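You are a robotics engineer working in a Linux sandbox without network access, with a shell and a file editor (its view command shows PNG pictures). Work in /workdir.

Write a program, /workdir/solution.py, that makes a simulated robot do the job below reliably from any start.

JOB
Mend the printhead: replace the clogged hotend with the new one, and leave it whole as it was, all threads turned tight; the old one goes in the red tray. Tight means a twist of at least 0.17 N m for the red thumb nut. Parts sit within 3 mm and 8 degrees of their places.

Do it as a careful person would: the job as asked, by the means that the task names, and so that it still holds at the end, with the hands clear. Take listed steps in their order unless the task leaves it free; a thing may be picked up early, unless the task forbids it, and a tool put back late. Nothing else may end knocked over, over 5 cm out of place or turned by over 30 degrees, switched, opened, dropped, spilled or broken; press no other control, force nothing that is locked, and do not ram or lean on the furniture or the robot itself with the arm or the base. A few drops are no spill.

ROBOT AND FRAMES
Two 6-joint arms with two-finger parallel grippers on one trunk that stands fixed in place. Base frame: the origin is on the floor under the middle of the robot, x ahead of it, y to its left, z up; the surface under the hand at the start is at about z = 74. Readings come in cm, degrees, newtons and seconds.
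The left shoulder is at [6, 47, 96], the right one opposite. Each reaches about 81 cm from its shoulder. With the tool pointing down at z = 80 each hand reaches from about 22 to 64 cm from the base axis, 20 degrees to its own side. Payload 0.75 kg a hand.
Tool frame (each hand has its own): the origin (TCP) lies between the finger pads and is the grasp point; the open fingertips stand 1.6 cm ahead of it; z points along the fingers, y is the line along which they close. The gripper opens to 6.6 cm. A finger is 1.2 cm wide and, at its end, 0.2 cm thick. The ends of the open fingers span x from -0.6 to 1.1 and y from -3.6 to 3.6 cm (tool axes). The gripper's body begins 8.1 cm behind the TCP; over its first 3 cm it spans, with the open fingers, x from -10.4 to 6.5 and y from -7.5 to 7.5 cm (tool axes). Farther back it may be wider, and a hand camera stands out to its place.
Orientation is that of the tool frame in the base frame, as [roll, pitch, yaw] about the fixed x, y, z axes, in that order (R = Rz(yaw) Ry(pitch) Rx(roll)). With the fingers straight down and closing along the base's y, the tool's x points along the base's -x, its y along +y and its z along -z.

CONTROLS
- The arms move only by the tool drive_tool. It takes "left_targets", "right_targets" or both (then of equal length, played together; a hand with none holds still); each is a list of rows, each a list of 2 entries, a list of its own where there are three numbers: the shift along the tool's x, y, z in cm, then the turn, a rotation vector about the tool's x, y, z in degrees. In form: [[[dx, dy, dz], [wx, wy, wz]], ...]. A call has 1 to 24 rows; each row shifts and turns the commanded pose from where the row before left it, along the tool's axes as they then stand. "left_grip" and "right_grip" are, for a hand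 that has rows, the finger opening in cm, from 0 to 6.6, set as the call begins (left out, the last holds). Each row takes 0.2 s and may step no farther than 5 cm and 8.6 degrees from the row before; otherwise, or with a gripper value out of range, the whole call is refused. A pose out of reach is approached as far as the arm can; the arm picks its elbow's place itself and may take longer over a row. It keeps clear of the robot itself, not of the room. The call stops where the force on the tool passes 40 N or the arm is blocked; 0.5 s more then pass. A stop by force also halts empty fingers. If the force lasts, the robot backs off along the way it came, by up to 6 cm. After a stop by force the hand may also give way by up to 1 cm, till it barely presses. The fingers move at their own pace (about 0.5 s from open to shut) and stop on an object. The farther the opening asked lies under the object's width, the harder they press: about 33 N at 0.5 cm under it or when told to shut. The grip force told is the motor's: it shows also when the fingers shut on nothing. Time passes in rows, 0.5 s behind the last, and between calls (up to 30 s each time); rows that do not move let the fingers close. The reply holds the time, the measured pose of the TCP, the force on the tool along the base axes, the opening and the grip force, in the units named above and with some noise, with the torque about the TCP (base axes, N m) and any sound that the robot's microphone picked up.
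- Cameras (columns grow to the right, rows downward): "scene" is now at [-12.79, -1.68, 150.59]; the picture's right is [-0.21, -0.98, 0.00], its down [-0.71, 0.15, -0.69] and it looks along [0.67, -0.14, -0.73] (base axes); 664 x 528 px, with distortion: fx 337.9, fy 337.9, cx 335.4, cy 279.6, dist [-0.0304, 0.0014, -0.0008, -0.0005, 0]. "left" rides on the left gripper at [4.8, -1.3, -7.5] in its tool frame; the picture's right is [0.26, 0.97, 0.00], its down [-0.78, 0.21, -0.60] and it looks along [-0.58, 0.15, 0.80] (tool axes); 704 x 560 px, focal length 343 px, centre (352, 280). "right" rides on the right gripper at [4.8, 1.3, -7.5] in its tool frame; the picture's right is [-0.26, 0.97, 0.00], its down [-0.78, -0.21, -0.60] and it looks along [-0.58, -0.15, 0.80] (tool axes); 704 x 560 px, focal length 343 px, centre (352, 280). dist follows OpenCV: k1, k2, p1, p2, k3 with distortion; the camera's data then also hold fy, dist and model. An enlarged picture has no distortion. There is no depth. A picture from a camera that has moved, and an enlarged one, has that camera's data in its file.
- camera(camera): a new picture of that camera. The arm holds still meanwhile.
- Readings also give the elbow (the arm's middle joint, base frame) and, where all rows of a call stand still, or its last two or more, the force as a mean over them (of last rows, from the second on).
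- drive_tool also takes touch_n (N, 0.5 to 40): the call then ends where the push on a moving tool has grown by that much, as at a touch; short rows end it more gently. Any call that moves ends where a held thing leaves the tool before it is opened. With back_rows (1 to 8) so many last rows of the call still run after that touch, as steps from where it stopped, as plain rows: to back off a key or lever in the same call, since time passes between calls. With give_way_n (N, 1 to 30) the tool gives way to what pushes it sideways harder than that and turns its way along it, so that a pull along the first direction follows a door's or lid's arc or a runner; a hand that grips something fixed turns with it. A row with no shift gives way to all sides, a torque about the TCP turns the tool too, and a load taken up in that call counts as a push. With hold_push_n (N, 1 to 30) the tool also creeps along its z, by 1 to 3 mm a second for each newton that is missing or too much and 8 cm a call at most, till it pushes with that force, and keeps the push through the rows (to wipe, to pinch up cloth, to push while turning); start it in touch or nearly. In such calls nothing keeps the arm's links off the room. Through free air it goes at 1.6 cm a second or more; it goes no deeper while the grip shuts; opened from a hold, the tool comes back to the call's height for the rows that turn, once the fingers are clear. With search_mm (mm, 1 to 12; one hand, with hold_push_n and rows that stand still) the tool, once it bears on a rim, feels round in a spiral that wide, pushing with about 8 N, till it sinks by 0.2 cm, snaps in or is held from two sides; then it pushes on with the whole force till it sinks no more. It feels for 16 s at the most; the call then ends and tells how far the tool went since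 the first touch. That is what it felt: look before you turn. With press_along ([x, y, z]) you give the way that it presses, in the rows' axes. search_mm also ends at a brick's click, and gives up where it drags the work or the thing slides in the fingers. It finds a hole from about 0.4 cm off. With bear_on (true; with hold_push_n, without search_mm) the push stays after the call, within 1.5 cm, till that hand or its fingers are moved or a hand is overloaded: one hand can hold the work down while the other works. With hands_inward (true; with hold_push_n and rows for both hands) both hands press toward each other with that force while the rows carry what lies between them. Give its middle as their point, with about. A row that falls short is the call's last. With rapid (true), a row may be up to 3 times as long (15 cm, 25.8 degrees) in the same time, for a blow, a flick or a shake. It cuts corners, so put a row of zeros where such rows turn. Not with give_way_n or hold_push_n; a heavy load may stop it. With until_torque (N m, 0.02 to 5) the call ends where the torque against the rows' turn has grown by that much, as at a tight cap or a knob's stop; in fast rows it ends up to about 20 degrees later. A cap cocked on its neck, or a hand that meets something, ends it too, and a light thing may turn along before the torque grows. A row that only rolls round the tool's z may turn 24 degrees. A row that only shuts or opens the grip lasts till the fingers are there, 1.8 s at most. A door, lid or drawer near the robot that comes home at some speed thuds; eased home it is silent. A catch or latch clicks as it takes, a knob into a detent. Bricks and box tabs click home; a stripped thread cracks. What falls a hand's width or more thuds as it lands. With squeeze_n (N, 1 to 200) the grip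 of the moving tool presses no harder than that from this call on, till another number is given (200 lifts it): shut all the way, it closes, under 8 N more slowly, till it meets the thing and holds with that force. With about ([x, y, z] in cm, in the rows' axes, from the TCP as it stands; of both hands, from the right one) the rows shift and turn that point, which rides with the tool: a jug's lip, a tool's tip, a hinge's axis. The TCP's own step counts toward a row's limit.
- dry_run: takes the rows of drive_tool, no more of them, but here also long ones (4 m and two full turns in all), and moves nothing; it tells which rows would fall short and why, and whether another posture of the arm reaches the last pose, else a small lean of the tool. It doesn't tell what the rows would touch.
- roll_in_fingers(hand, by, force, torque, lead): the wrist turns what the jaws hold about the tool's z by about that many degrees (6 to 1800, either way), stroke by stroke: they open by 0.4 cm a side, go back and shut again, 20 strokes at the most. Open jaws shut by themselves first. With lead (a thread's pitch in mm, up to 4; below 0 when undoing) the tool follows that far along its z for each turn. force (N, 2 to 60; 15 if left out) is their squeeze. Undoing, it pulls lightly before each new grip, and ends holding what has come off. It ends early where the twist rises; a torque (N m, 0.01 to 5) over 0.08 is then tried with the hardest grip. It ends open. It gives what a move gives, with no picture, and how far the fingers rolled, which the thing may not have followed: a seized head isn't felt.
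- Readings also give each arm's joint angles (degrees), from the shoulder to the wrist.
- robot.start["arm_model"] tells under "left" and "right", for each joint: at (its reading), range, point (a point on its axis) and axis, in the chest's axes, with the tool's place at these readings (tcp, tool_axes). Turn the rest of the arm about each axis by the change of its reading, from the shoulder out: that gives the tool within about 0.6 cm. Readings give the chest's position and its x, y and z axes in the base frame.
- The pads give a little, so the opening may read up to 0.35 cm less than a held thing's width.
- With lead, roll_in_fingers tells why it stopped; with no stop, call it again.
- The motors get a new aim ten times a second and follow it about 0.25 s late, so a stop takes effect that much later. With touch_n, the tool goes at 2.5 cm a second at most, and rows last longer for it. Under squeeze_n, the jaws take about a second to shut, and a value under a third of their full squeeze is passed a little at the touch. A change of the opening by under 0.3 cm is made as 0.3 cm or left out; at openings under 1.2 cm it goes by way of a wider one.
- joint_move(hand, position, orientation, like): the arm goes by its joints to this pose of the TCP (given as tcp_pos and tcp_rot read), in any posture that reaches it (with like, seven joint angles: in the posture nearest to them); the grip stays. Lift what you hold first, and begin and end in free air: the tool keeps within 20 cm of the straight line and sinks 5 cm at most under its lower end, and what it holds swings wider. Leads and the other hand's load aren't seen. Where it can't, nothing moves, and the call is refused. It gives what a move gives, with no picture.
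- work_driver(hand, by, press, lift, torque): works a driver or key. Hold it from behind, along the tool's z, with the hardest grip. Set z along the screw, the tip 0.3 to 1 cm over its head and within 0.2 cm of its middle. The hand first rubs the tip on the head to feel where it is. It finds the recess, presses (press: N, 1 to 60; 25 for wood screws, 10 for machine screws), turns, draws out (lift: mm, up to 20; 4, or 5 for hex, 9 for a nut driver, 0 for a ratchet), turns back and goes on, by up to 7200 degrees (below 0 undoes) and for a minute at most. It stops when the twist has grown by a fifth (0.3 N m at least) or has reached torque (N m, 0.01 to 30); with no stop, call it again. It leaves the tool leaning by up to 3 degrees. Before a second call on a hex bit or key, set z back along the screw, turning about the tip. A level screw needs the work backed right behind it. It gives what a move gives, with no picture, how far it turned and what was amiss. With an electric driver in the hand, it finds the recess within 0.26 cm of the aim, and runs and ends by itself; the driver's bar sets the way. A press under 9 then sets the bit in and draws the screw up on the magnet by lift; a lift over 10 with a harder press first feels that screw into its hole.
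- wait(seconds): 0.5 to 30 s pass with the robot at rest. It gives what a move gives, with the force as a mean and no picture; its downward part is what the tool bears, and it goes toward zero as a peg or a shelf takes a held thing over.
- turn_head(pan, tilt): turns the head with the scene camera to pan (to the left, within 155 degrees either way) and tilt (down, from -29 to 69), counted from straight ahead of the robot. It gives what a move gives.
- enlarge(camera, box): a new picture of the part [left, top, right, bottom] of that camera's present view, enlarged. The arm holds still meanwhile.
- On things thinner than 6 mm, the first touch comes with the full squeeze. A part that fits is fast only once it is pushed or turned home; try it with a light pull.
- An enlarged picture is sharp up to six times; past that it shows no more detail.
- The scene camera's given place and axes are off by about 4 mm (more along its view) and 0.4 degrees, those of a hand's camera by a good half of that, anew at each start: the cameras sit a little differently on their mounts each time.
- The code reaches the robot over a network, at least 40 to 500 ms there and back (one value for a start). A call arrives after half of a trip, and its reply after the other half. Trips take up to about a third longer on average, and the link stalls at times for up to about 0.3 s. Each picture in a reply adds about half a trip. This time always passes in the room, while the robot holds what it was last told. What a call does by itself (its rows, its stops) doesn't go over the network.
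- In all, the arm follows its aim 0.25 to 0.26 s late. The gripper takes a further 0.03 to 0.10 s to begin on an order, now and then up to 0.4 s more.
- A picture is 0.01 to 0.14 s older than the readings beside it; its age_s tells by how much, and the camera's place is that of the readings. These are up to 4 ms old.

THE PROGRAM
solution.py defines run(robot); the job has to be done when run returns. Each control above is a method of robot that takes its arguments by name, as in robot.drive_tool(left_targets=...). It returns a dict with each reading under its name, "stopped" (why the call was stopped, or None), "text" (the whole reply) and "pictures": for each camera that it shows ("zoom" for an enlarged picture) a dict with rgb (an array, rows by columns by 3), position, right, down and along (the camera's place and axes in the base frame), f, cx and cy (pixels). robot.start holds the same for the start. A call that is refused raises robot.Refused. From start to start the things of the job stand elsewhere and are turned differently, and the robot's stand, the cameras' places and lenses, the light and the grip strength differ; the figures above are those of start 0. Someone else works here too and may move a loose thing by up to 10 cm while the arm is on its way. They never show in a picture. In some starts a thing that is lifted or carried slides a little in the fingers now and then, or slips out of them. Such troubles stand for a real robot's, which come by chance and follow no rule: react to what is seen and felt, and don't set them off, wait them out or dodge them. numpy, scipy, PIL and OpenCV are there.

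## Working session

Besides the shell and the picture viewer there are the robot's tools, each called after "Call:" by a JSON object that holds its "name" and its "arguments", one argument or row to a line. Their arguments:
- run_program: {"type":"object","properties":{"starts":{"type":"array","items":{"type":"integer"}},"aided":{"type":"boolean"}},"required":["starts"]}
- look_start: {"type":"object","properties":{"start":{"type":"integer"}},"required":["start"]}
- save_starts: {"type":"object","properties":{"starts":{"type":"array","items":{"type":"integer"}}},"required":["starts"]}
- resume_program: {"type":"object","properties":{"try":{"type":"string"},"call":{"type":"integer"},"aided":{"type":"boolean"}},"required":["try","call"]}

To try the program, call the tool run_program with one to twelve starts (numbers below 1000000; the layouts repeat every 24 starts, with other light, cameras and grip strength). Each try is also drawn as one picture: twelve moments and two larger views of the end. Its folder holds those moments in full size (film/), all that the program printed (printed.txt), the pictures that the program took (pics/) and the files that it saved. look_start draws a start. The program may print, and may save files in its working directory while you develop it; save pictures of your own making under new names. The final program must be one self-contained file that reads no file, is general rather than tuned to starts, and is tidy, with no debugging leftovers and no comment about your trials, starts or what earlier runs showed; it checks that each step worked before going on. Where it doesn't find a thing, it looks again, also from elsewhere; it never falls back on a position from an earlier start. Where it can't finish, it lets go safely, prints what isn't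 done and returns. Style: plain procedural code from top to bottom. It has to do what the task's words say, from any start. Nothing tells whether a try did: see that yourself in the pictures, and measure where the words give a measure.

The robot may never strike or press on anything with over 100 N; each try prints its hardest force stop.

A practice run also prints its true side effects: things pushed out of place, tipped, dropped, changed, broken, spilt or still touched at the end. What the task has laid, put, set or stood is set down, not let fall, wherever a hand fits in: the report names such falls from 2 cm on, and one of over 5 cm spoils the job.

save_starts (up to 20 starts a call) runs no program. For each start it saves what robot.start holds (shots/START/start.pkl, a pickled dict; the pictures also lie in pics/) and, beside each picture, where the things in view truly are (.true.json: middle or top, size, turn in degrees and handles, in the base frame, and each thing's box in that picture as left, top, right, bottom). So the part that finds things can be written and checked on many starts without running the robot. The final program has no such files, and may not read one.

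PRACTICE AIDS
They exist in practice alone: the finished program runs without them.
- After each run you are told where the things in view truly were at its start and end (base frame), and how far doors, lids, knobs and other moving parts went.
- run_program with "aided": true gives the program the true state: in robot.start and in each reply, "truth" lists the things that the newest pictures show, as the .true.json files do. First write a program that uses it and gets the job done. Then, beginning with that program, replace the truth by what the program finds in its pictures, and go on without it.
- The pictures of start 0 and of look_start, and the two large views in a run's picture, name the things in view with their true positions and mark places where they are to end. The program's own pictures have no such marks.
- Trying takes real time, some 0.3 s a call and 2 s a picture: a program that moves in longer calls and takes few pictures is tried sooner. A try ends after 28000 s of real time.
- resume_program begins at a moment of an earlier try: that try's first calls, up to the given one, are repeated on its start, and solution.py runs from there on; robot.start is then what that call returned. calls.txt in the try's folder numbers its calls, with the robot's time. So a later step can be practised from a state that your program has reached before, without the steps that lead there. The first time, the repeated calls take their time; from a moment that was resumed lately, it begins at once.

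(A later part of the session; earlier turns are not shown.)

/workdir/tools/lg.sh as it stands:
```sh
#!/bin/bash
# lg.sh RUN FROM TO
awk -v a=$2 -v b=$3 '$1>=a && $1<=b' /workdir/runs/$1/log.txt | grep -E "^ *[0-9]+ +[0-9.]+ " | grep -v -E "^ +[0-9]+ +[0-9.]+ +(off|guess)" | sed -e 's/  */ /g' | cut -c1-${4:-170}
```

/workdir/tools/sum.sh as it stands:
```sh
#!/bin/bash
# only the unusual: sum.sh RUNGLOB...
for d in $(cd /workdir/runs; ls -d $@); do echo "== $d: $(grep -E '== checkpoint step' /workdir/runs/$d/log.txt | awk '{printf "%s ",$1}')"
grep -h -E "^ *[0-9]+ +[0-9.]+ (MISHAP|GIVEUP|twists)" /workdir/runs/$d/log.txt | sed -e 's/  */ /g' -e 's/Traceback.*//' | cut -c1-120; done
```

```bash
cd /workdir; tools/sum.sh '025_*'; F='s/spin/s/;s/Tz.*gap/gap/'; tools/lg.sh 025_start44 165 192 200 | grep -v -E "measure printhead|\[p[0-9]" | sed -e "$F" | cut -c1-190; awk '$1>=176 && $1<=184' runs/025_start44/log.txt | grep " off " | sed -e 's/  */ /g'
```

```text
== 025_start37: 25 33 42 99 156 180 
 201 364.6 MISHAP the tray is not where it was 
 227 397.8 MISHAP the old hotend slipped out of the fingers 
 237 412.6 MISHAP no hand can take the old hotend to its place 
 247 443.3 MISHAP no hand can take the old hotend to its place 
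 257 473.8 MISHAP the old hotend is not where it was 
 260 479.1 MISHAP no hand can take the old hotend to its place 
 260 479.1 GIVEUP 
== 025_start38: 5 13 22 93 148 173 202 254 287 355 437 450 458 
 210 355.7 MISHAP the left hand met something 
 217 363.5 MISHAP the left hand met something 
 257 413.2 MISHAP the cover is not where it was 
 352 573.0 twists [0.22 0.39]
 434 701.2 twists [-0.02 0.02 0.12 0.31]
== 025_start39: 5 13 22 77 127 151 178 219 250 337 409 409 417 
 334 608.5 twists [-0.03 0.11 0.26 0.33]
 406 741.1 twists [-0.03 -0.01 0.2 0.35]
== 025_start40: 5 13 23 94 151 173 200 234 264 409 492 508 516 
 283 412.3 MISHAP the first nut has shifted in the fingers 
 310 444.9 MISHAP the first nut has shifted in the fingers 
 406 579.3 twists [0.01 0. 0.21 0.32]
 489 697.3 twists [0.06 0.07 0.18 0.37]
== 025_start41: 5 13 22 80 138 161 189 218 249 343 440 453 461 
 340 618.9 twists [-0.02 0.01 0.17 0.28]
 437 790.9 twists [-0.01 0. 0.11 0.37]
== 025_start42: 5 13 23 94 149 172 201 231 265 339 420 434 442 
 336 527.6 twists [0.07 0.15 0.27 0.34]
 417 650.6 twists [-0.01 0.21 0.25 0.32]
== 025_start43: 5 13 23 96 151 174 230 266 296 387 463 477 485 
 85 133.3 MISHAP something lies under the first nut 
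 384 525.9 twists [0.03 0.04 0.14 0.4 ]
 460 633.6 twists [0.02 0.04 0.24 0.33]
== 025_start44: 5 13 23 80 135 158 
 170 286.0 MISHAP the left hand met something 
 174 290.1 MISHAP the left hand met something 
 179 296.0 MISHAP the left hand met something 
 183 300.1 MISHAP the left hand met something 
 188 306.4 MISHAP the left hand met something 
 192 310.9 MISHAP the left hand met something 
 192 310.9 GIVEUP 
 195 319.4 MISHAP the left hand met something 
 197 323.0 MISHAP the left hand met something 
 199 327.0 MISHAP the left hand met something 
 201 331.0 MISHAP the left hand met something 
 203 335.0 MISHAP the left hand met something 
 205 339.0 MISHAP the left hand met something 
 165 280.6 l 31 {'left_grip': 6.6} pos [31.7 17.96 87.43] s -33 F [-1.5, 5.4, 1.1] gap 6.60 0N 
 166 282.6 l 31 {'left_grip': 6.6} pos [32.82 10.44 82.85] s -65 F [-3.1, 5.2, 1.7] gap 6.60 0N 
 167 283.4 l 1 {'left_grip': 6.6} pos [32.59 10.59 82.78] s -61 F [2.6, -6.1, -4.6] gap 6.60 0N 
 168 283.4 measure old hotend printhead 0.78 innov [-0.01 0.02 0.01 1.11 0.37 0.03] ('home', [-0.01, 0.02, 0.01, 1.11, 0.37, 0.03])
 169 285.2 l 3 {'left_grip': 3.1} pos [32.96 10.57 82.5 ] s -60 F [-1.6, 1.6, 2.4] gap 3.07 0N left hand out of reach, approached as far as the arm can: row 2 (row 2: the arm would meet the
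 170 286.0 l 1 pos [31.47 11.08 84.24] s -65 F [3.3, -5.0, -5.0] gap 3.07 0N 
 170 286.0 MISHAP the left hand met something Traceback (most recent call last):
 171 286.8 l 1 pos [30.07 11.68 86.1 ] s -70 F [2.6, -5.3, -3.6] gap 3.07 0N 
 172 287.6 l 1 {'left_grip': 3.1} pos [30.07 11.73 86.08] s -70 F [3.8, -6.3, -4.4] gap 3.07 0N 
 173 289.2 l 5 pos [26.43 13.27 90.99] s -79 F [2.1, -6.0, -2.8] gap 3.07 0N 
 174 290.1 l 1 pos [25. 13.87 92.98] s -83 F [1.7, -6.0, -2.0] gap 3.07 0N 
 174 290.1 MISHAP the left hand met something Traceback (most recent call last):
 174 290.1 hold old hotend left 2.10 26.91 lean 43.11 42.00 [ 45.27 -12.71 75.49] tilt 1.17 0.00
 175 292.7 l 6 {'left_grip': 6.6} pos [31.05 11.72 85.39] s -67 F [-3.5, 5.5, 3.1] gap 6.57 0N 
 176 293.9 l 3 {'left_grip': 6.6} pos [32.04 10.67 83.01] s -60 F [-2.4, 5.1, 6.3] gap 6.57 0N 
 177 293.9 measure old hotend printhead 0.79 innov [-0. -0.01 -0. -0.57 0.4 -0.18] ('home', [-0.01, 0.01, 0.0, 0.54, 0.78, -0.14])
 178 295.2 l 3 {'left_grip': 3.1} pos [32.16 10.56 82.95] s -60 F [-2.2, 4.3, 3.6] gap 4.19 0N left hand out of reach, approached as far as the arm can: row 2 (row 2: the arm would meet the
 179 296.0 l 1 pos [30.08 10.79 85.63] s -65 F [3.1, -5.7, -4.3] gap 3.10 0N 
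 179 296.0 MISHAP the left hand met something Traceback (most recent call last):
 180 296.9 l 1 pos [28.2 10.99 88.6 ] s -70 F [2.8, -6.7, -4.0] gap 3.10 0N 
 181 297.7 l 1 {'left_grip': 3.1} pos [28.19 11.02 88.59] s -70 F [2.8, -5.5, -3.9] gap 3.10 0N 
 182 299.3 l 5 pos [24.06 11.85 95.08] s -79 F [2.4, -6.6, -2.5] gap 3.10 0N 
 183 300.1 l 1 pos [22.08 11.68 98.24] s -79 F [0.5, -0.3, -4.6] gap 3.10 0N 
 183 300.1 MISHAP the left hand met something Traceback (most recent call last):
 183 300.1 hold old hotend left 2.10 26.58 lean 42.54 42.00 [ 45.27 -12.71 75.49] tilt 0.95 0.00
 184 303.1 l 8 {'left_grip': 6.6} pos [30.55 11.2 86.04] s -68 F [-3.1, 4.9, 3.3] gap 6.60 0N 
 185 304.3 l 3 {'left_grip': 6.6} pos [32.04 10.9 82.84] s -61 F [-3.1, 4.8, 6.0] gap 6.60 0N 
 186 304.3 measure old hotend printhead 0.78 innov [ 0. -0. -0. -0.03 -0.59 0.08] ('home', [-0.01, 0.01, 0.0, 0.51, 0.18, -0.06])
 187 305.6 l 3 {'left_grip': 3.1} pos [32.08 10.8 82.78] s -61 F [0.1, 0.1, 1.4] gap 4.22 0N left hand out of reach, approached as far as the arm can: row 2 (row 2: the arm would meet the r
 188 306.4 l 1 pos [29.61 11.09 85.6 ] s -68 F [2.2, -5.8, -3.8] gap 3.14 0N 
 188 306.4 MISHAP the left hand met something Traceback (most recent call last):
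 189 307.2 l 1 pos [27.48 11.06 88.83] s -73 F [0.9, -3.1, -3.5] gap 3.14 0N 
 190 308.0 l 1 {'left_grip': 3.14} pos [27.46 11.1 88.82] s -74 F [2.5, -3.2, -3.8] gap 3.14 0N 
 191 309.8 l 6 pos [23.49 11.15 96.03] s -81 F [0.7, 0.4, -5.2] gap 3.14 0N 
 192 310.9 l 2 pos [ 22.21 9.48 100.9 ] s -83 F [-0.1, -0.5, -5.0] gap 3.14 0N 
 192 310.9 MISHAP the left hand met something Traceback (most recent call last):
 192 310.9 GIVEUP Traceback (most recent call last):
 176 293.9 off [-0.07 0.11 -0.6 -0.53 -0.29 0.09] play [0.14 0.88 0.49 0.2 0.28 0.28] sag [ 1.24 -3.38 2.11 5.07 1.35 -3.52]
 178 295.2 off [-0.1 0.13 -3.48 -0.89 0.22 -0.17] play [0.14 0.9 0.5 0.2 0.28 0.29] sag [ 1.51 -4.08 2.58 5.72 1.13 -4.08]
 182 299.3 off [ 1.49 0.84 -4.05 -0.26 2.29 -0.26] play [0.14 0.9 0.5 0.2 0.28 0.29] sag [ 1.51 -4.08 2.58 5.72 1.13 -4.08]
 184 303.1 off [ 0.07 0.05 -3.24 -0.47 0.61 0.44] play [0.14 0.9 0.5 0.2 0.28 0.29] sag [ 1.51 -4.08 2.58 5.72 1.13 -4.08]
```

```bash
cd /workdir && wc -l src/*.py && cat src/e_move.py
```

```text
   78 src/a_geom.py
  126 src/b_models.py
  165 src/c_vision.py
   29 src/d_arm.py
  248 src/e_move.py
  361 src/f_look.py
  307 src/g_carry.py
   87 src/h_drag.py
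  171 src/i_nuts.py
   85 src/j_job.py
   59 src/z_debug.py
 1716 total

# ---------------------------------------------------------------- moving

PLAY = np.array([0.06, 0.75, 0.2, 0.1, 0.15, 0.2])
LEAST_STEP = np.array([0.03, 0.08, 0.08, 0.08, 0.08, 0.2])
HEAD_DOUBT = np.square([1.5, 1.5, 6])
world = {}
things = {}


def begin(robot):
    """The guess holds both arms' joint offsets and then the printhead's x, y and yaw; the doubt is its covariance."""
    world.update(robot=robot, guess=np.zeros(15), dragged=np.eye(4),
                 doubt=np.diag(np.r_[np.square([1.5, 1.5, 1.5, 3, 3, 3] * 2), HEAD_DOUBT]))
    for hand in SIDE:
        world[hand] = {"mount": MOUNT[hand], "lens": robot.start["pictures"][hand], "width": 0.0,
                       "aim": joints_for(hand, tool_reading(robot.start, hand)), "sag": np.zeros(6), "play": PLAY.copy(),
                       "spread": np.array([np.diag([1.0, (0.05 + 0.4 * play) ** 2]) for play in PLAY])}
    take_readings(robot.start)
    for name in KINDS:
        things[name] = {"on": "printhead", "pose": HOMES.get(name, np.eye(4)), "lost": False, "rough": False}
    for name in ("tray", "new hotend"):
        things[name]["on"] = "table"
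    for name in ("printhead", "tray", "new hotend"):
        things[name].update(pose=np.eye(4), lost=True)


def tool_reading(reply, hand):
    T = shift(*reply[hand + "_tcp_pos"])
    by_joints = forward(hand, np.delete(reply[hand + "_joint angles"], 2))
    told = Rotation.from_euler("xyz", reply[hand + "_tcp_rot"], degrees=True).as_matrix()
    T[:3, :3] = Rotation.from_matrix([told, by_joints[:3, :3]]).mean().as_matrix()
    return T


def take_readings(reply):
    for hand in SIDE:
        world[hand].update(read=joints_for(hand, tool_reading(reply, hand)), gap=reply[hand + "_finger_gap"],
                           twist=reply[hand + "_torque"][2])
    return reply


def offsets(hand, guess=None):
    guess = world["guess"] if guess is None else guess
    return guess[:6] if hand == "left" else guess[6:12]


def tool(hand):
    """Where the tool truly is."""
    return forward(hand, world[hand]["read"] + offsets(hand))


def head_pose(guess=None):
    x, y, yaw = (world["guess"] if guess is None else guess)[12:]
    return shift(x, y, TABLE_Z) @ turn(z=yaw)


def frame_of(holder):
    return np.eye(4) if holder == "table" else head_pose() if holder == "printhead" else tool(holder)


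def place_of(name):
    return frame_of(things[name]["on"]) @ things[name]["pose"]


def level(T):
    """The pose that a hotend at pose T would have if it were not rolled about its axis."""
    return T @ turn(y=np.degrees(np.arctan2(T[2, 0], T[2, 2])))


def note(name, T, on):
    """Remember where a part is, and whether the table, the printhead or a hand carries it."""
    if on not in SIDE and name in NUTS:
        T = shift(*T[:3, 3]) @ (turn() if tilt(T) < 10 else turn(z=heading(T[:3, 2]) + 90) @ turn(x=tilt(T)))
    if on not in SIDE and KINDS[name] is HOTEND and T[2, 2] < 0:
        T = T @ turn(y=180)
    if name == "tray":
        T = shift(*T[:2, 3], TABLE_Z) @ turn(z=heading(T[:3, 0]))
    things[name].update(on=on, pose=inv(frame_of(on)) @ T, lost=False)


def held_by(hand):
    return next((name for name in things if things[name]["on"] == hand), None)


def lose(name):
    if name != "printhead":
        note(name, place_of(name), "table")
    things[name]["lost"] = True


def send(hand, aims, wait=False, **options):
    """Drive the motors' aim through a list of joint angles, if asked to after the fingers have moved."""
    arm = world[hand]
    steps = [arm["aim"]] * (1 + wait)
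    for q in aims:
        step = gap_between(forward(hand, steps[-1]), forward(hand, q))
        pieces = 1 if (q[:5] == steps[-1][:5]).all() else int(max(norm(step[:3]) / 4.6, norm(step[3:]) / 8.2)) + 1
        steps += list(np.linspace(steps[-1], q, pieces + 1)[1:])
    rows = [gap_between(forward(hand, p), forward(hand, q)).reshape(2, 3).tolist() for p, q in zip(steps, steps[1:])]
    if "grip" in options:
        options[hand + "_grip"] = float(options.pop("grip"))
    for first in range(0, len(rows), 24):
        reply = take_readings(world["robot"].drive_tool(**{hand + "_targets": rows[first:first + 24]}, **options))
        debug_reply(hand, reply, len(rows), options)  # dbg
        if reply["stopped"]:
            arm["aim"] = arm["read"] - (0 if "measured" in reply["text"] else arm["sag"])
            arm["spread"][:, 0, 0] += 0.3
            break
        arm["aim"] = steps[min(first + 24, len(rows))]
    name = held_by(hand)
    if name and arm["gap"] < max(arm["width"] - 0.7, 0.25):
        lose(name)
        raise Mishap(f"the {name} slipped out of the fingers")
    if reply["stopped"] and "until_torque" not in options:
        raise Mishap(f"the {hand} arm was stopped: {reply['stopped']}")


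def ease_off(hand):
    send(hand, [world[hand]["read"] - world[hand]["sag"]])


def line(hand, target, speed):
    """Joint angles (as they read) along the straight way to a pose."""
    start = tool(hand)
    q0, q1 = world[hand]["read"] + offsets(hand), joints_for(hand, target)
    n = int(np.ceil(max(norm(target[:3, 3] - start[:3, 3]) / speed, np.abs(q1 - q0).max() / 7.0, 1e-3)))
    while True:
        poses = [start] + [moved_to(forward(hand, q0 + (q1 - q0) * t), start[:3, 3] * (1 - t) + target[:3, 3] * t)
                           for t in np.arange(1, n + 1) / n]
        if max(norm(gap_between(A, B)[3:]) for A, B in zip(poses, poses[1:])) < 7.5:
            return joints_for(hand, np.array(poses[1:])) - offsets(hand)
        n += 1


def learn_from_miss(arm, way, miss, distance):
    """Kalman update of each moved joint's sag and play from how far it missed its goal."""
    arm["spread"][:, 0, 0] += np.square((0.1 + 0.05 * distance) * (0.15 + 0.5 * PLAY))
    arm["spread"][:, 1, 1] += np.square(0.03 * PLAY)
    for j in np.flatnonzero(way):
        slope, spread = np.array([1, -way[j]]), arm["spread"][j]
        gain = spread @ slope / (slope @ spread @ slope + (0.03 + 0.15 * PLAY[j]) ** 2)
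        arm["sag"][j] += gain[0] * miss[j]
        arm["play"][j] = np.clip(arm["play"][j] + gain[1] * miss[j], 0, 0.3 + 2 * PLAY[j])
        spread -= np.outer(gain, slope @ spread)


def move(hand, target, speed=3.0, free=True, **options):
    """Go straight to a pose, leading each joint by its play.  A move through free air must get there."""
    arm = world[hand]
    before, distance = arm["read"].copy(), norm(gap_between(tool(hand), target) * [1, 1, 1, 0.2, 0.2, 0.1])
    path = line(hand, target, speed)
    aims, aim, last, way = [], arm["aim"], before, np.zeros(6)
    for q in path:
        go = np.abs(q - last) > LEAST_STEP
        way = np.where(go, np.sign(q - last), way)
        lead = way * arm["play"] - arm["sag"]
        if not aims and len(path) > 1:
            aims.append(np.where(go, before + lead, aim))
        aim, last = np.where(way != 0, q + lead, aim), np.where(go, q, last)
        aims.append(aim)
    send(hand, aims, **options)
    debug_move(hand, target, way, arm["read"] - path[-1], distance, free)  # dbg
    if free and norm((target - tool(hand))[:3, 3]) > 1.3 + 0.12 * distance:
        ease_off(hand)
        raise Mishap(f"the {hand} hand met something")
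    if free:
        learn_from_miss(arm, way, arm["read"] - path[-1], distance)


def off_by(hand, target):
    """How far the tool is from a pose: a miss along the fingers and a turn count for less than one across them."""
    step = gap_between(tool(hand), target)
    return max(norm(step[:2]), abs(step[2]) * 0.4, norm(step[3:]) * 0.07)


def settle(hand, target, within=0.07, tries=7, **options):
    """Move until the tool rests at a pose."""
    for n in range(tries):
        if off_by(hand, target) < within * (1 + n / tries):
            break
        move(hand, target, **options)


def grip(hand, opening, **options):
    send(hand, [], wait=True, grip=opening, **options)


def spin_to(hand, angle, **options):
    """Roll the tool round its own axis till the wrist reads that angle."""
    aim, by = world[hand]["aim"], angle - world[hand]["read"][5]
    n = int(abs(by) / 23.5) + 1
    send(hand, [aim + np.eye(6)[5] * by * k / n for k in range(1, n + 1)], "grip" in options, **options)


def with_spin(hand, T, angle):
    return forward(hand, np.r_[joints_for(hand, T)[:5], angle + offsets(hand)[5]])


def leaned_in(hand, T, pivot=None):
    """A pose, leaned toward the shoulder as far as is needed to reach it."""
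    pivot = T[:3, 3] if pivot is None else pivot
    way = pivot - SHOULDER[hand]
    for angle in range(0, 46, 2):
        leaned = shift(*pivot) @ turn(*np.array([way[1], -way[0]]) * angle / norm(way[:2])) @ shift(*-pivot) @ T
        if (joints_for(hand, leaned) - offsets(hand))[2] > 33:
            break
    return leaned


def standing(*but):
    """The things whose place is known and that no hand holds."""
    return [name for name in things if not things[name]["lost"] and things[name]["on"] not in SIDE and name not in but
            and not (things[name]["on"] == "printhead" and things["printhead"]["lost"])]


def body_of(name):
    return apply(place_of(name), points_of(KINDS[name]["model"]))


def travel(hand, target):
    """Go to a pose up, across and down, high enough to clear what stands on the way; empty fingers open wide."""
    start, fingers = tool(hand), {} if held_by(hand) else {"grip": 6.6}
    if norm((target - start)[:2, 3]) > 1 or norm(gap_between(start, target)[3:]) > 10:
        way = np.linspace(start[:2, 3], target[:2, 3], 30)
        tops = [body[:, 2].max() for body in map(body_of, standing())
                if np.linalg.norm(body[::3, None, :2] - way, axis=2).min() < 7.5]
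        hanging = max(2.0, start[2, 3] - body_of(held_by(hand))[:, 2].min()) if held_by(hand) else 2.0
        clear = max(tops + [TABLE_Z + 3.5]) + hanging + 1.5
        if start[2, 3] < clear - 0.5:
            move(hand, leaned_in(hand, moved_to(start, [*start[:2, 3], clear])), speed=2)
        if target[2, 3] < clear - 0.5:
            move(hand, leaned_in(hand, moved_to(target, [*target[:2, 3], clear])), **fingers)
    move(hand, leaned_in(hand, target), **fingers)


def park(hand):
    """Bring a hand out of the other's way and out of the head camera's view."""
    target = shift(28, 42 * SIDE[hand], 102) @ STRAIGHT_DOWN
    if norm((target - tool(hand))[:3, 3]) > 6:
        if tool(hand)[2, 3] < TABLE_Z + 14:
            move(hand, leaned_in(hand, moved_to(tool(hand), [*tool(hand)[:2, 3], TABLE_Z + 15])), speed=2)
        move(hand, target, speed=4.5)


def use(hand):
    park("left" if hand == "right" else "right")
```

```bash
cd /workdir && cat src/g_carry.py
```

```text
# ---------------------------------------------------------------- choosing holds and places

GENTLE, HARDEST = 22, 200
GRIPPER_CORNERS = gripper_points(3.2)[ConvexHull(gripper_points(3.2)).vertices]


def strain(hand, poses, most_lean=58, slack=0):
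    """How awkward each of some tool poses is; infinite where the arm cannot work so."""
    lean = 180 - tilt(poses)
    lowest = (poses[:, 2, :3] @ GRIPPER_CORNERS.T).min(1) + poses[:, 2, 3] - TABLE_Z
    costs = np.where((lean < most_lean + 3 * slack) & (lowest > -0.12 - 0.1 * slack), (lean / 12) ** 2 + (lowest < 0.1), np.inf)
    able = np.isfinite(costs)
    if able.any():
        _, shoulder, elbow, roll, pitch, spin = (joints_for(hand, poses[able]) - offsets(hand)).T
        fine = ((shoulder < 66 + slack) & (elbow > 42 - 2 * slack) & (elbow < 150) & (abs(roll) < 100)
                & (abs(pitch - 68) < 52 + slack) & (abs(spin) < 168 + 2 * slack))
        costs[able] += np.where(fine, np.maximum(52 - elbow, 0) / 10 + (spin / 150) ** 2, np.inf)
    return costs


def hits(T, width, *but, margin=0.2):
    """Whether the gripper, opened for some width, would meet anything at pose T."""
    points = apply(T, gripper_points(width + 1))
    return any(touches(KINDS[name]["model"], apply(inv(place_of(name)), points), margin) for name in standing(*but))


def table_places(name, rests=(np.eye(4),)):
    """Poses at which a part can be laid on the table, near by or between the arms, and what speaks against each."""
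    free, spots = room(name)[::10, ::10], GRID[::10, ::10, :2]
    need = max(KINDS[name]["size"] + 1.6, 4.3)
    reach = np.sort([np.linalg.norm(spots - shoulder[:2], axis=2) for shoulder in SHOULDER.values()], axis=0)
    to_rim = np.minimum(spots - [world["edge"], GRID[0, 0, 1]], GRID[-1, -1, :2] - spots).min(2)
    costs = (np.linalg.norm(spots - place_of(name)[:2, 3], axis=2) / 10 + np.maximum(need + 1 - free, 0) * 1.5
             + np.maximum(12 - to_rim, 0) * 0.3)
    usable = (free > need - 1) & (reach[0] < 61) & (reach[0] > 28)
    if not usable.any():
        raise GiveUp(f"there is no room for the {name}")
    best = np.union1d(np.argsort(costs[usable])[:70], np.argsort((costs + reach[1] / 2)[usable])[:20])
    lying = np.array([resting(name, turn(z=yaw) @ rest, 0, 0) for rest in rests for yaw in range(0, 360, 30)])
    return np.concatenate([shift(*spot) @ lying for spot in spots[usable][best]]), np.repeat(costs[usable][best], len(lying))


def tray_places(name):
    """Poses at which the old hotend lies well inside the tray."""
    poses = [resting(name, turn(z=yaw) @ turn(y=roll), x, y, 0.4)
             for x in (-2.5, 0, 2.5) for y in (-1.2, 0, 1.2) for yaw in range(0, 360, 15) for roll in (0, 90, 180, 270)]
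    poses = np.array([T for T in poses if (np.abs(apply(T, points_of(HOTEND["model"]))[:, :2]) < [5.2, 3.7]).all()])
    return place_of("tray") @ poses, np.linalg.norm(poses[:, :2, 3], axis=1) / 5


def home_places(name):
    """Poses at which a part is in its place on the printhead."""
    turns = ([turn(z=yaw) for yaw in range(0, 360, 30)] if name in NUTS
             else [turn()] if name == "cover" else [turn(), turn(y=180)])
    return head_pose() @ HOMES[name] @ np.array(turns), np.zeros(len(turns))


def best_hold(name, goals, costs, most_lean=58):
    """The hand and hold that suit a part both where it lies and at one of its goals, or None."""
    here, choices, options = place_of(name), KINDS[name]["holds"], []
    if KINDS[name] is HOTEND:
        choices = choices + hotend_holds(gap_between(level(here), here)[4])
    lowered = shift(z=TABLE_Z - body_of(name)[:, 2].min()) if things[name]["on"] == "table" else np.eye(4)
    for hand in SIDE:
        first = strain(hand, lowered @ here @ np.array([hold["pose"] for hold in choices]))
        for k in np.flatnonzero(np.isfinite(first)):
            total = first[k] + choices[k]["price"] + costs + strain(hand, goals @ choices[k]["pose"], most_lean)
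            options += [(total[j], hand, k, j) for j in np.argsort(total)[:8] if total[j] < np.inf]
    for cost, hand, k, j in sorted(options):
        pose, width = choices[k]["pose"], choices[k]["width"]
        if not hits(here @ pose, width, margin=0.12) and not hits(goals[j] @ pose, width, name, margin=0.12):
            log("hold", name, hand, width, cost, "lean", 180 - tilt(here @ pose), 180 - tilt(goals[j] @ pose), goals[j][:3, 3], "tilt", tilt(here), tilt(goals[j]))  # dbg
            return hand, choices[k]
    return None


def onward_costs(name, stops, goals, costs, most_lean):
    """What it costs to take a part from each of some stops to one of its goals."""
    best = np.full(len(stops), np.inf)
    goals, costs = goals[np.isfinite(costs)], costs[np.isfinite(costs)]
    for hand in SIDE:
        for hold in KINDS[name]["holds"]:
            last = (costs + strain(hand, goals @ hold["pose"], most_lean)).min(initial=np.inf)
            if last < np.inf:
                best = np.minimum(best, last + hold["price"] + strain(hand, stops @ hold["pose"]))
    return best


def plan(name, places, most_lean, visited):
    """The hand and hold for a part, and a new spot to lay it down on the way if no hold suits both ends."""
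    goals, costs = places(name)
    choice = best_hold(name, goals, costs, most_lean)
    if choice:
        return *choice, None
    stops, prices = table_places(name, KINDS[name]["rests"])
    prices += np.maximum(9 - room(name)[tuple(cells_of(stops[:, :3, 3]).T)], 0) * 0.6
    for spot in visited:
        prices[np.linalg.norm(stops[:, :2, 3] - spot, axis=1) < 3] += 15
    for hop in range(3):
        goals, costs = stops, prices + onward_costs(name, stops, goals, costs, 58 if hop else most_lean)
        choice = best_hold(name, goals, costs)
        if choice:
            return *choice, (goals, costs)
    lose(name)
    raise Mishap(f"no hand can take the {name} to its place")


def best_goal(hand, name, goals, costs):
    """The goal that suits the way in which a hand holds a part; at the end of the arm's reach it leans a little."""
    way = goals[np.argmin(costs), :2, 3] - SHOULDER[hand][:2]
    for lean in (0, 3, 6):
        leaned = goals.copy()
        leaned[:, :3, :3] = turn(*np.array([way[1], -way[0]]) * lean / norm(way))[:3, :3] @ goals[:, :3, :3]
        tools = leaned @ inv(things[name]["pose"])
        total = costs + np.minimum(strain(hand, tools), strain(hand, tools, slack=3) + 3)
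        total += np.abs(joints_for(hand, tools) - world[hand]["read"])[:, 5] / 150
        for j in np.argsort(total)[:min(np.isfinite(total).sum(), 100)]:
            if not hits(tools[j], world[hand]["width"], margin=-0.1):
                return leaned[j]
    raise Mishap(f"the {name} cannot be put in place as it is held")


# ---------------------------------------------------------------- carrying

def with_printhead(name):
    return ("printhead", name) if things[name]["on"] == "printhead" and name != "printhead" else (name,)


def rise(hand, by, speed=1.0):
    move(hand, leaned_in(hand, shift(z=by) @ tool(hand)), speed=speed)


def check_grip(hand, name):
    if abs(world[hand]["gap"] - world[hand]["width"]) > 0.45:
        raise Mishap(f"the fingers missed the {name}")


def hover(hand, name, hold):
    """Look at a thing from behind a hold; tells whether it lies as was thought."""
    use(hand)
    planned = place_of(name)
    travel(hand, planned @ hold["pose"] @ shift(z=-6))
    see(hand, *with_printhead(name))
    step = gap_between(planned, place_of(name))
    return norm(step[:3]) < 1 and norm(step[3:]) < 7


def take_hold(hand, name, hold):
    """Bring the open fingers round a thing and close them."""
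    world[hand]["width"] = hold["width"]
    move(hand, place_of(name) @ hold["pose"] @ shift(z=-3), grip=hold["width"] + 1)
    see(hand, *with_printhead(name))
    settle(hand, place_of(name) @ hold["pose"] @ shift(z=-2.2), within=0.2)
    settle(hand, place_of(name) @ hold["pose"], within=0.08, tries=4, speed=0.7)
    ease_off(hand)
    grip(hand, 0, squeeze_n=HARDEST if KINDS[name] is HOTEND else GENTLE)
    check_grip(hand, name)


def pick_up(hand, name, hold):
    take_hold(hand, name, hold)
    note(name, place_of(name), hand)
    start = tool(hand)
    move(hand, shift(z=1.0) @ start, speed=0.5, free=False)
    move(hand, shift(z=3.2) @ start, speed=0.7)
    see(hand, name)


def release(hand):
    """Open the fingers and draw them back."""
    grip(hand, min(max(world[hand]["width"] + 1, world[hand]["gap"]), 6.6))
    move(hand, leaned_in(hand, tool(hand) @ shift(z=-3.5)), speed=1.0)


def let_go(hand, name, on):
    note(name, place_of(name), on)
    release(hand)


def set_down(hand, name, goals, costs):
    """Lay a held part on the table or in the tray."""
    goal = best_goal(hand, name, goals, costs)
    travel(hand, shift(z=3.2) @ goal @ inv(things[name]["pose"]))
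    held = things[name]["pose"]
    seen = measure(look(hand, body_of(name), 0.9), name)
    if norm(gap_between(held, things[name]["pose"])[3:]) > 8:
        goal = best_goal(hand, name, goals, costs)
        travel(hand, shift(z=3.2) @ goal @ inv(things[name]["pose"]))
    target = goal @ inv(things[name]["pose"])
    move(hand, shift(z=1.4) @ target, speed=1.0, free=seen)
    for height in (0.3, -0.4):
        move(hand, shift(z=height) @ target, speed=0.45, free=False)
        if tool(hand)[2, 3] > target[2, 3] + height + 0.45:
            break
    log("set down at", (tool(hand) - target)[:3, 3])  # dbg
    if seen and tool(hand)[2, 3] > target[2, 3] + 1.2:
        cv2.circle(world["clutter"].view(np.uint8), cells_of(goal[:3, 3])[::-1].tolist(), int(5 / CELL), 1, -1)
        raise Mishap(f"something lies under the {name}")
    let_go(hand, name, "table")
    see(hand, name)


def fetch(name, places, most_lean=58):
    """Pick a part up with a hold that suits one of its places; returns the hand."""
    make_sure_of(name)
    visited = []
    for _ in range(10):
        hand, hold, stop = plan(name, places, most_lean, visited)
        if hover(hand, name, hold):
            visited.append(place_of(name)[:2, 3])
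            pick_up(hand, name, hold)
            if stop is None:
                return hand
            set_down(hand, name, *stop)
    raise Mishap(f"the {name} could not be taken the right way")


def miss_of(name):
    """The step from a part's place on the printhead to where it is, without turns that make no difference."""
    step = min((gap_between(goal, place_of(name)) for goal in home_places(name)[0]), key=lambda step: norm(step[3:]))
    off = apply(inv(head_pose() @ HOMES[name]), place_of(name)[:3, 3])
    return np.r_[off, step[3:5], 0 if name in NUTS else step[5]]


def seated(name):
    miss = miss_of(name)
    return name in standing() and norm(miss[:3]) < 0.24 and norm(miss[3:]) < 6.5


def line_up(hand, name, target_for, height):
    """Hold a part at some height over its place, and correct by sight till it is right above it."""
    for _ in range(3):
        settle(hand, shift(z=height) @ target_for(), speed=1.0)
        see(hand, "printhead", name)
        if off_by(hand, shift(z=height) @ target_for()) < 0.1:
            break


def lower_onto(hand, target):
    """Go down to a pose in short steps that press only lightly where they are held up, and steer toward it meanwhile."""
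    lead, held_up = np.zeros(2), 0
    while held_up < 6:
        height = tool(hand)[2, 3] - target[2, 3]
        feel = 0.12 * (held_up > 1) * (-1) ** held_up * head_pose()[:2, 1]
        move(hand, shift(*lead + feel, max(height - 0.5, -0.4)) @ target, speed=0.3, free=False)
        if height < 0.25:
            break
        lead = np.clip(lead + 0.5 * ((target - tool(hand))[:2, 3] + feel), -0.3, 0.3)
        held_up += tool(hand)[2, 3] - target[2, 3] > height - 0.15


def mount(name):
    """Put the new hotend or the cover in its place."""
    make_sure_of("printhead")
    make_sure_of(name)
    if seated(name):
        return
    hand = fetch(name, home_places)

    def target():
        return best_goal(hand, name, *home_places(name)) @ inv(things[name]["pose"])

    travel(hand, shift(z=5.5) @ target())
    see(hand, "printhead", name)
    checkpoint("over " + name)  # dbg
    for _ in range(4):
        line_up(hand, name, target, 2.0 if name == "cover" else 1.6)
        lower_onto(hand, target())
        see(hand, "printhead", name)
        if norm(miss_of(name)[:3]) < 0.3:
            break
        move(hand, shift(z=2.0) @ tool(hand), speed=0.5, free=False)
    else:
        raise Mishap(f"the {name} does not go into its place")
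    let_go(hand, name, "printhead")
    see(hand, "printhead", name)
    if not seated(name):
        raise Mishap(f"the {name} does not sit right")


def lay_aside(name):
    """Take a part off the printhead and stand it on the table."""
    make_sure_of(name)
    if things[name]["on"] != "table":
        set_down(fetch(name, table_places), name, *table_places(name))


def in_tray(name):
    return (np.abs(apply(inv(place_of("tray")), body_of(name))) < [6.7, 5.2, 3.4]).all()


def scrap(name):
    """Lay the old hotend in the tray."""
    for thing in ("tray", name):
        if things[thing]["lost"]:
            find(thing)
    if in_tray(name):
        return
    make_sure_of("tray")
    hand = fetch(name, tray_places)
    travel(hand, shift(z=4.2) @ best_goal(hand, name, *tray_places(name)) @ inv(things[name]["pose"]))
    see(hand, "tray", name)
    set_down(hand, name, *tray_places(name))
    if not in_tray(name):
        raise Mishap(f"the {name} is not inside the tray")
```

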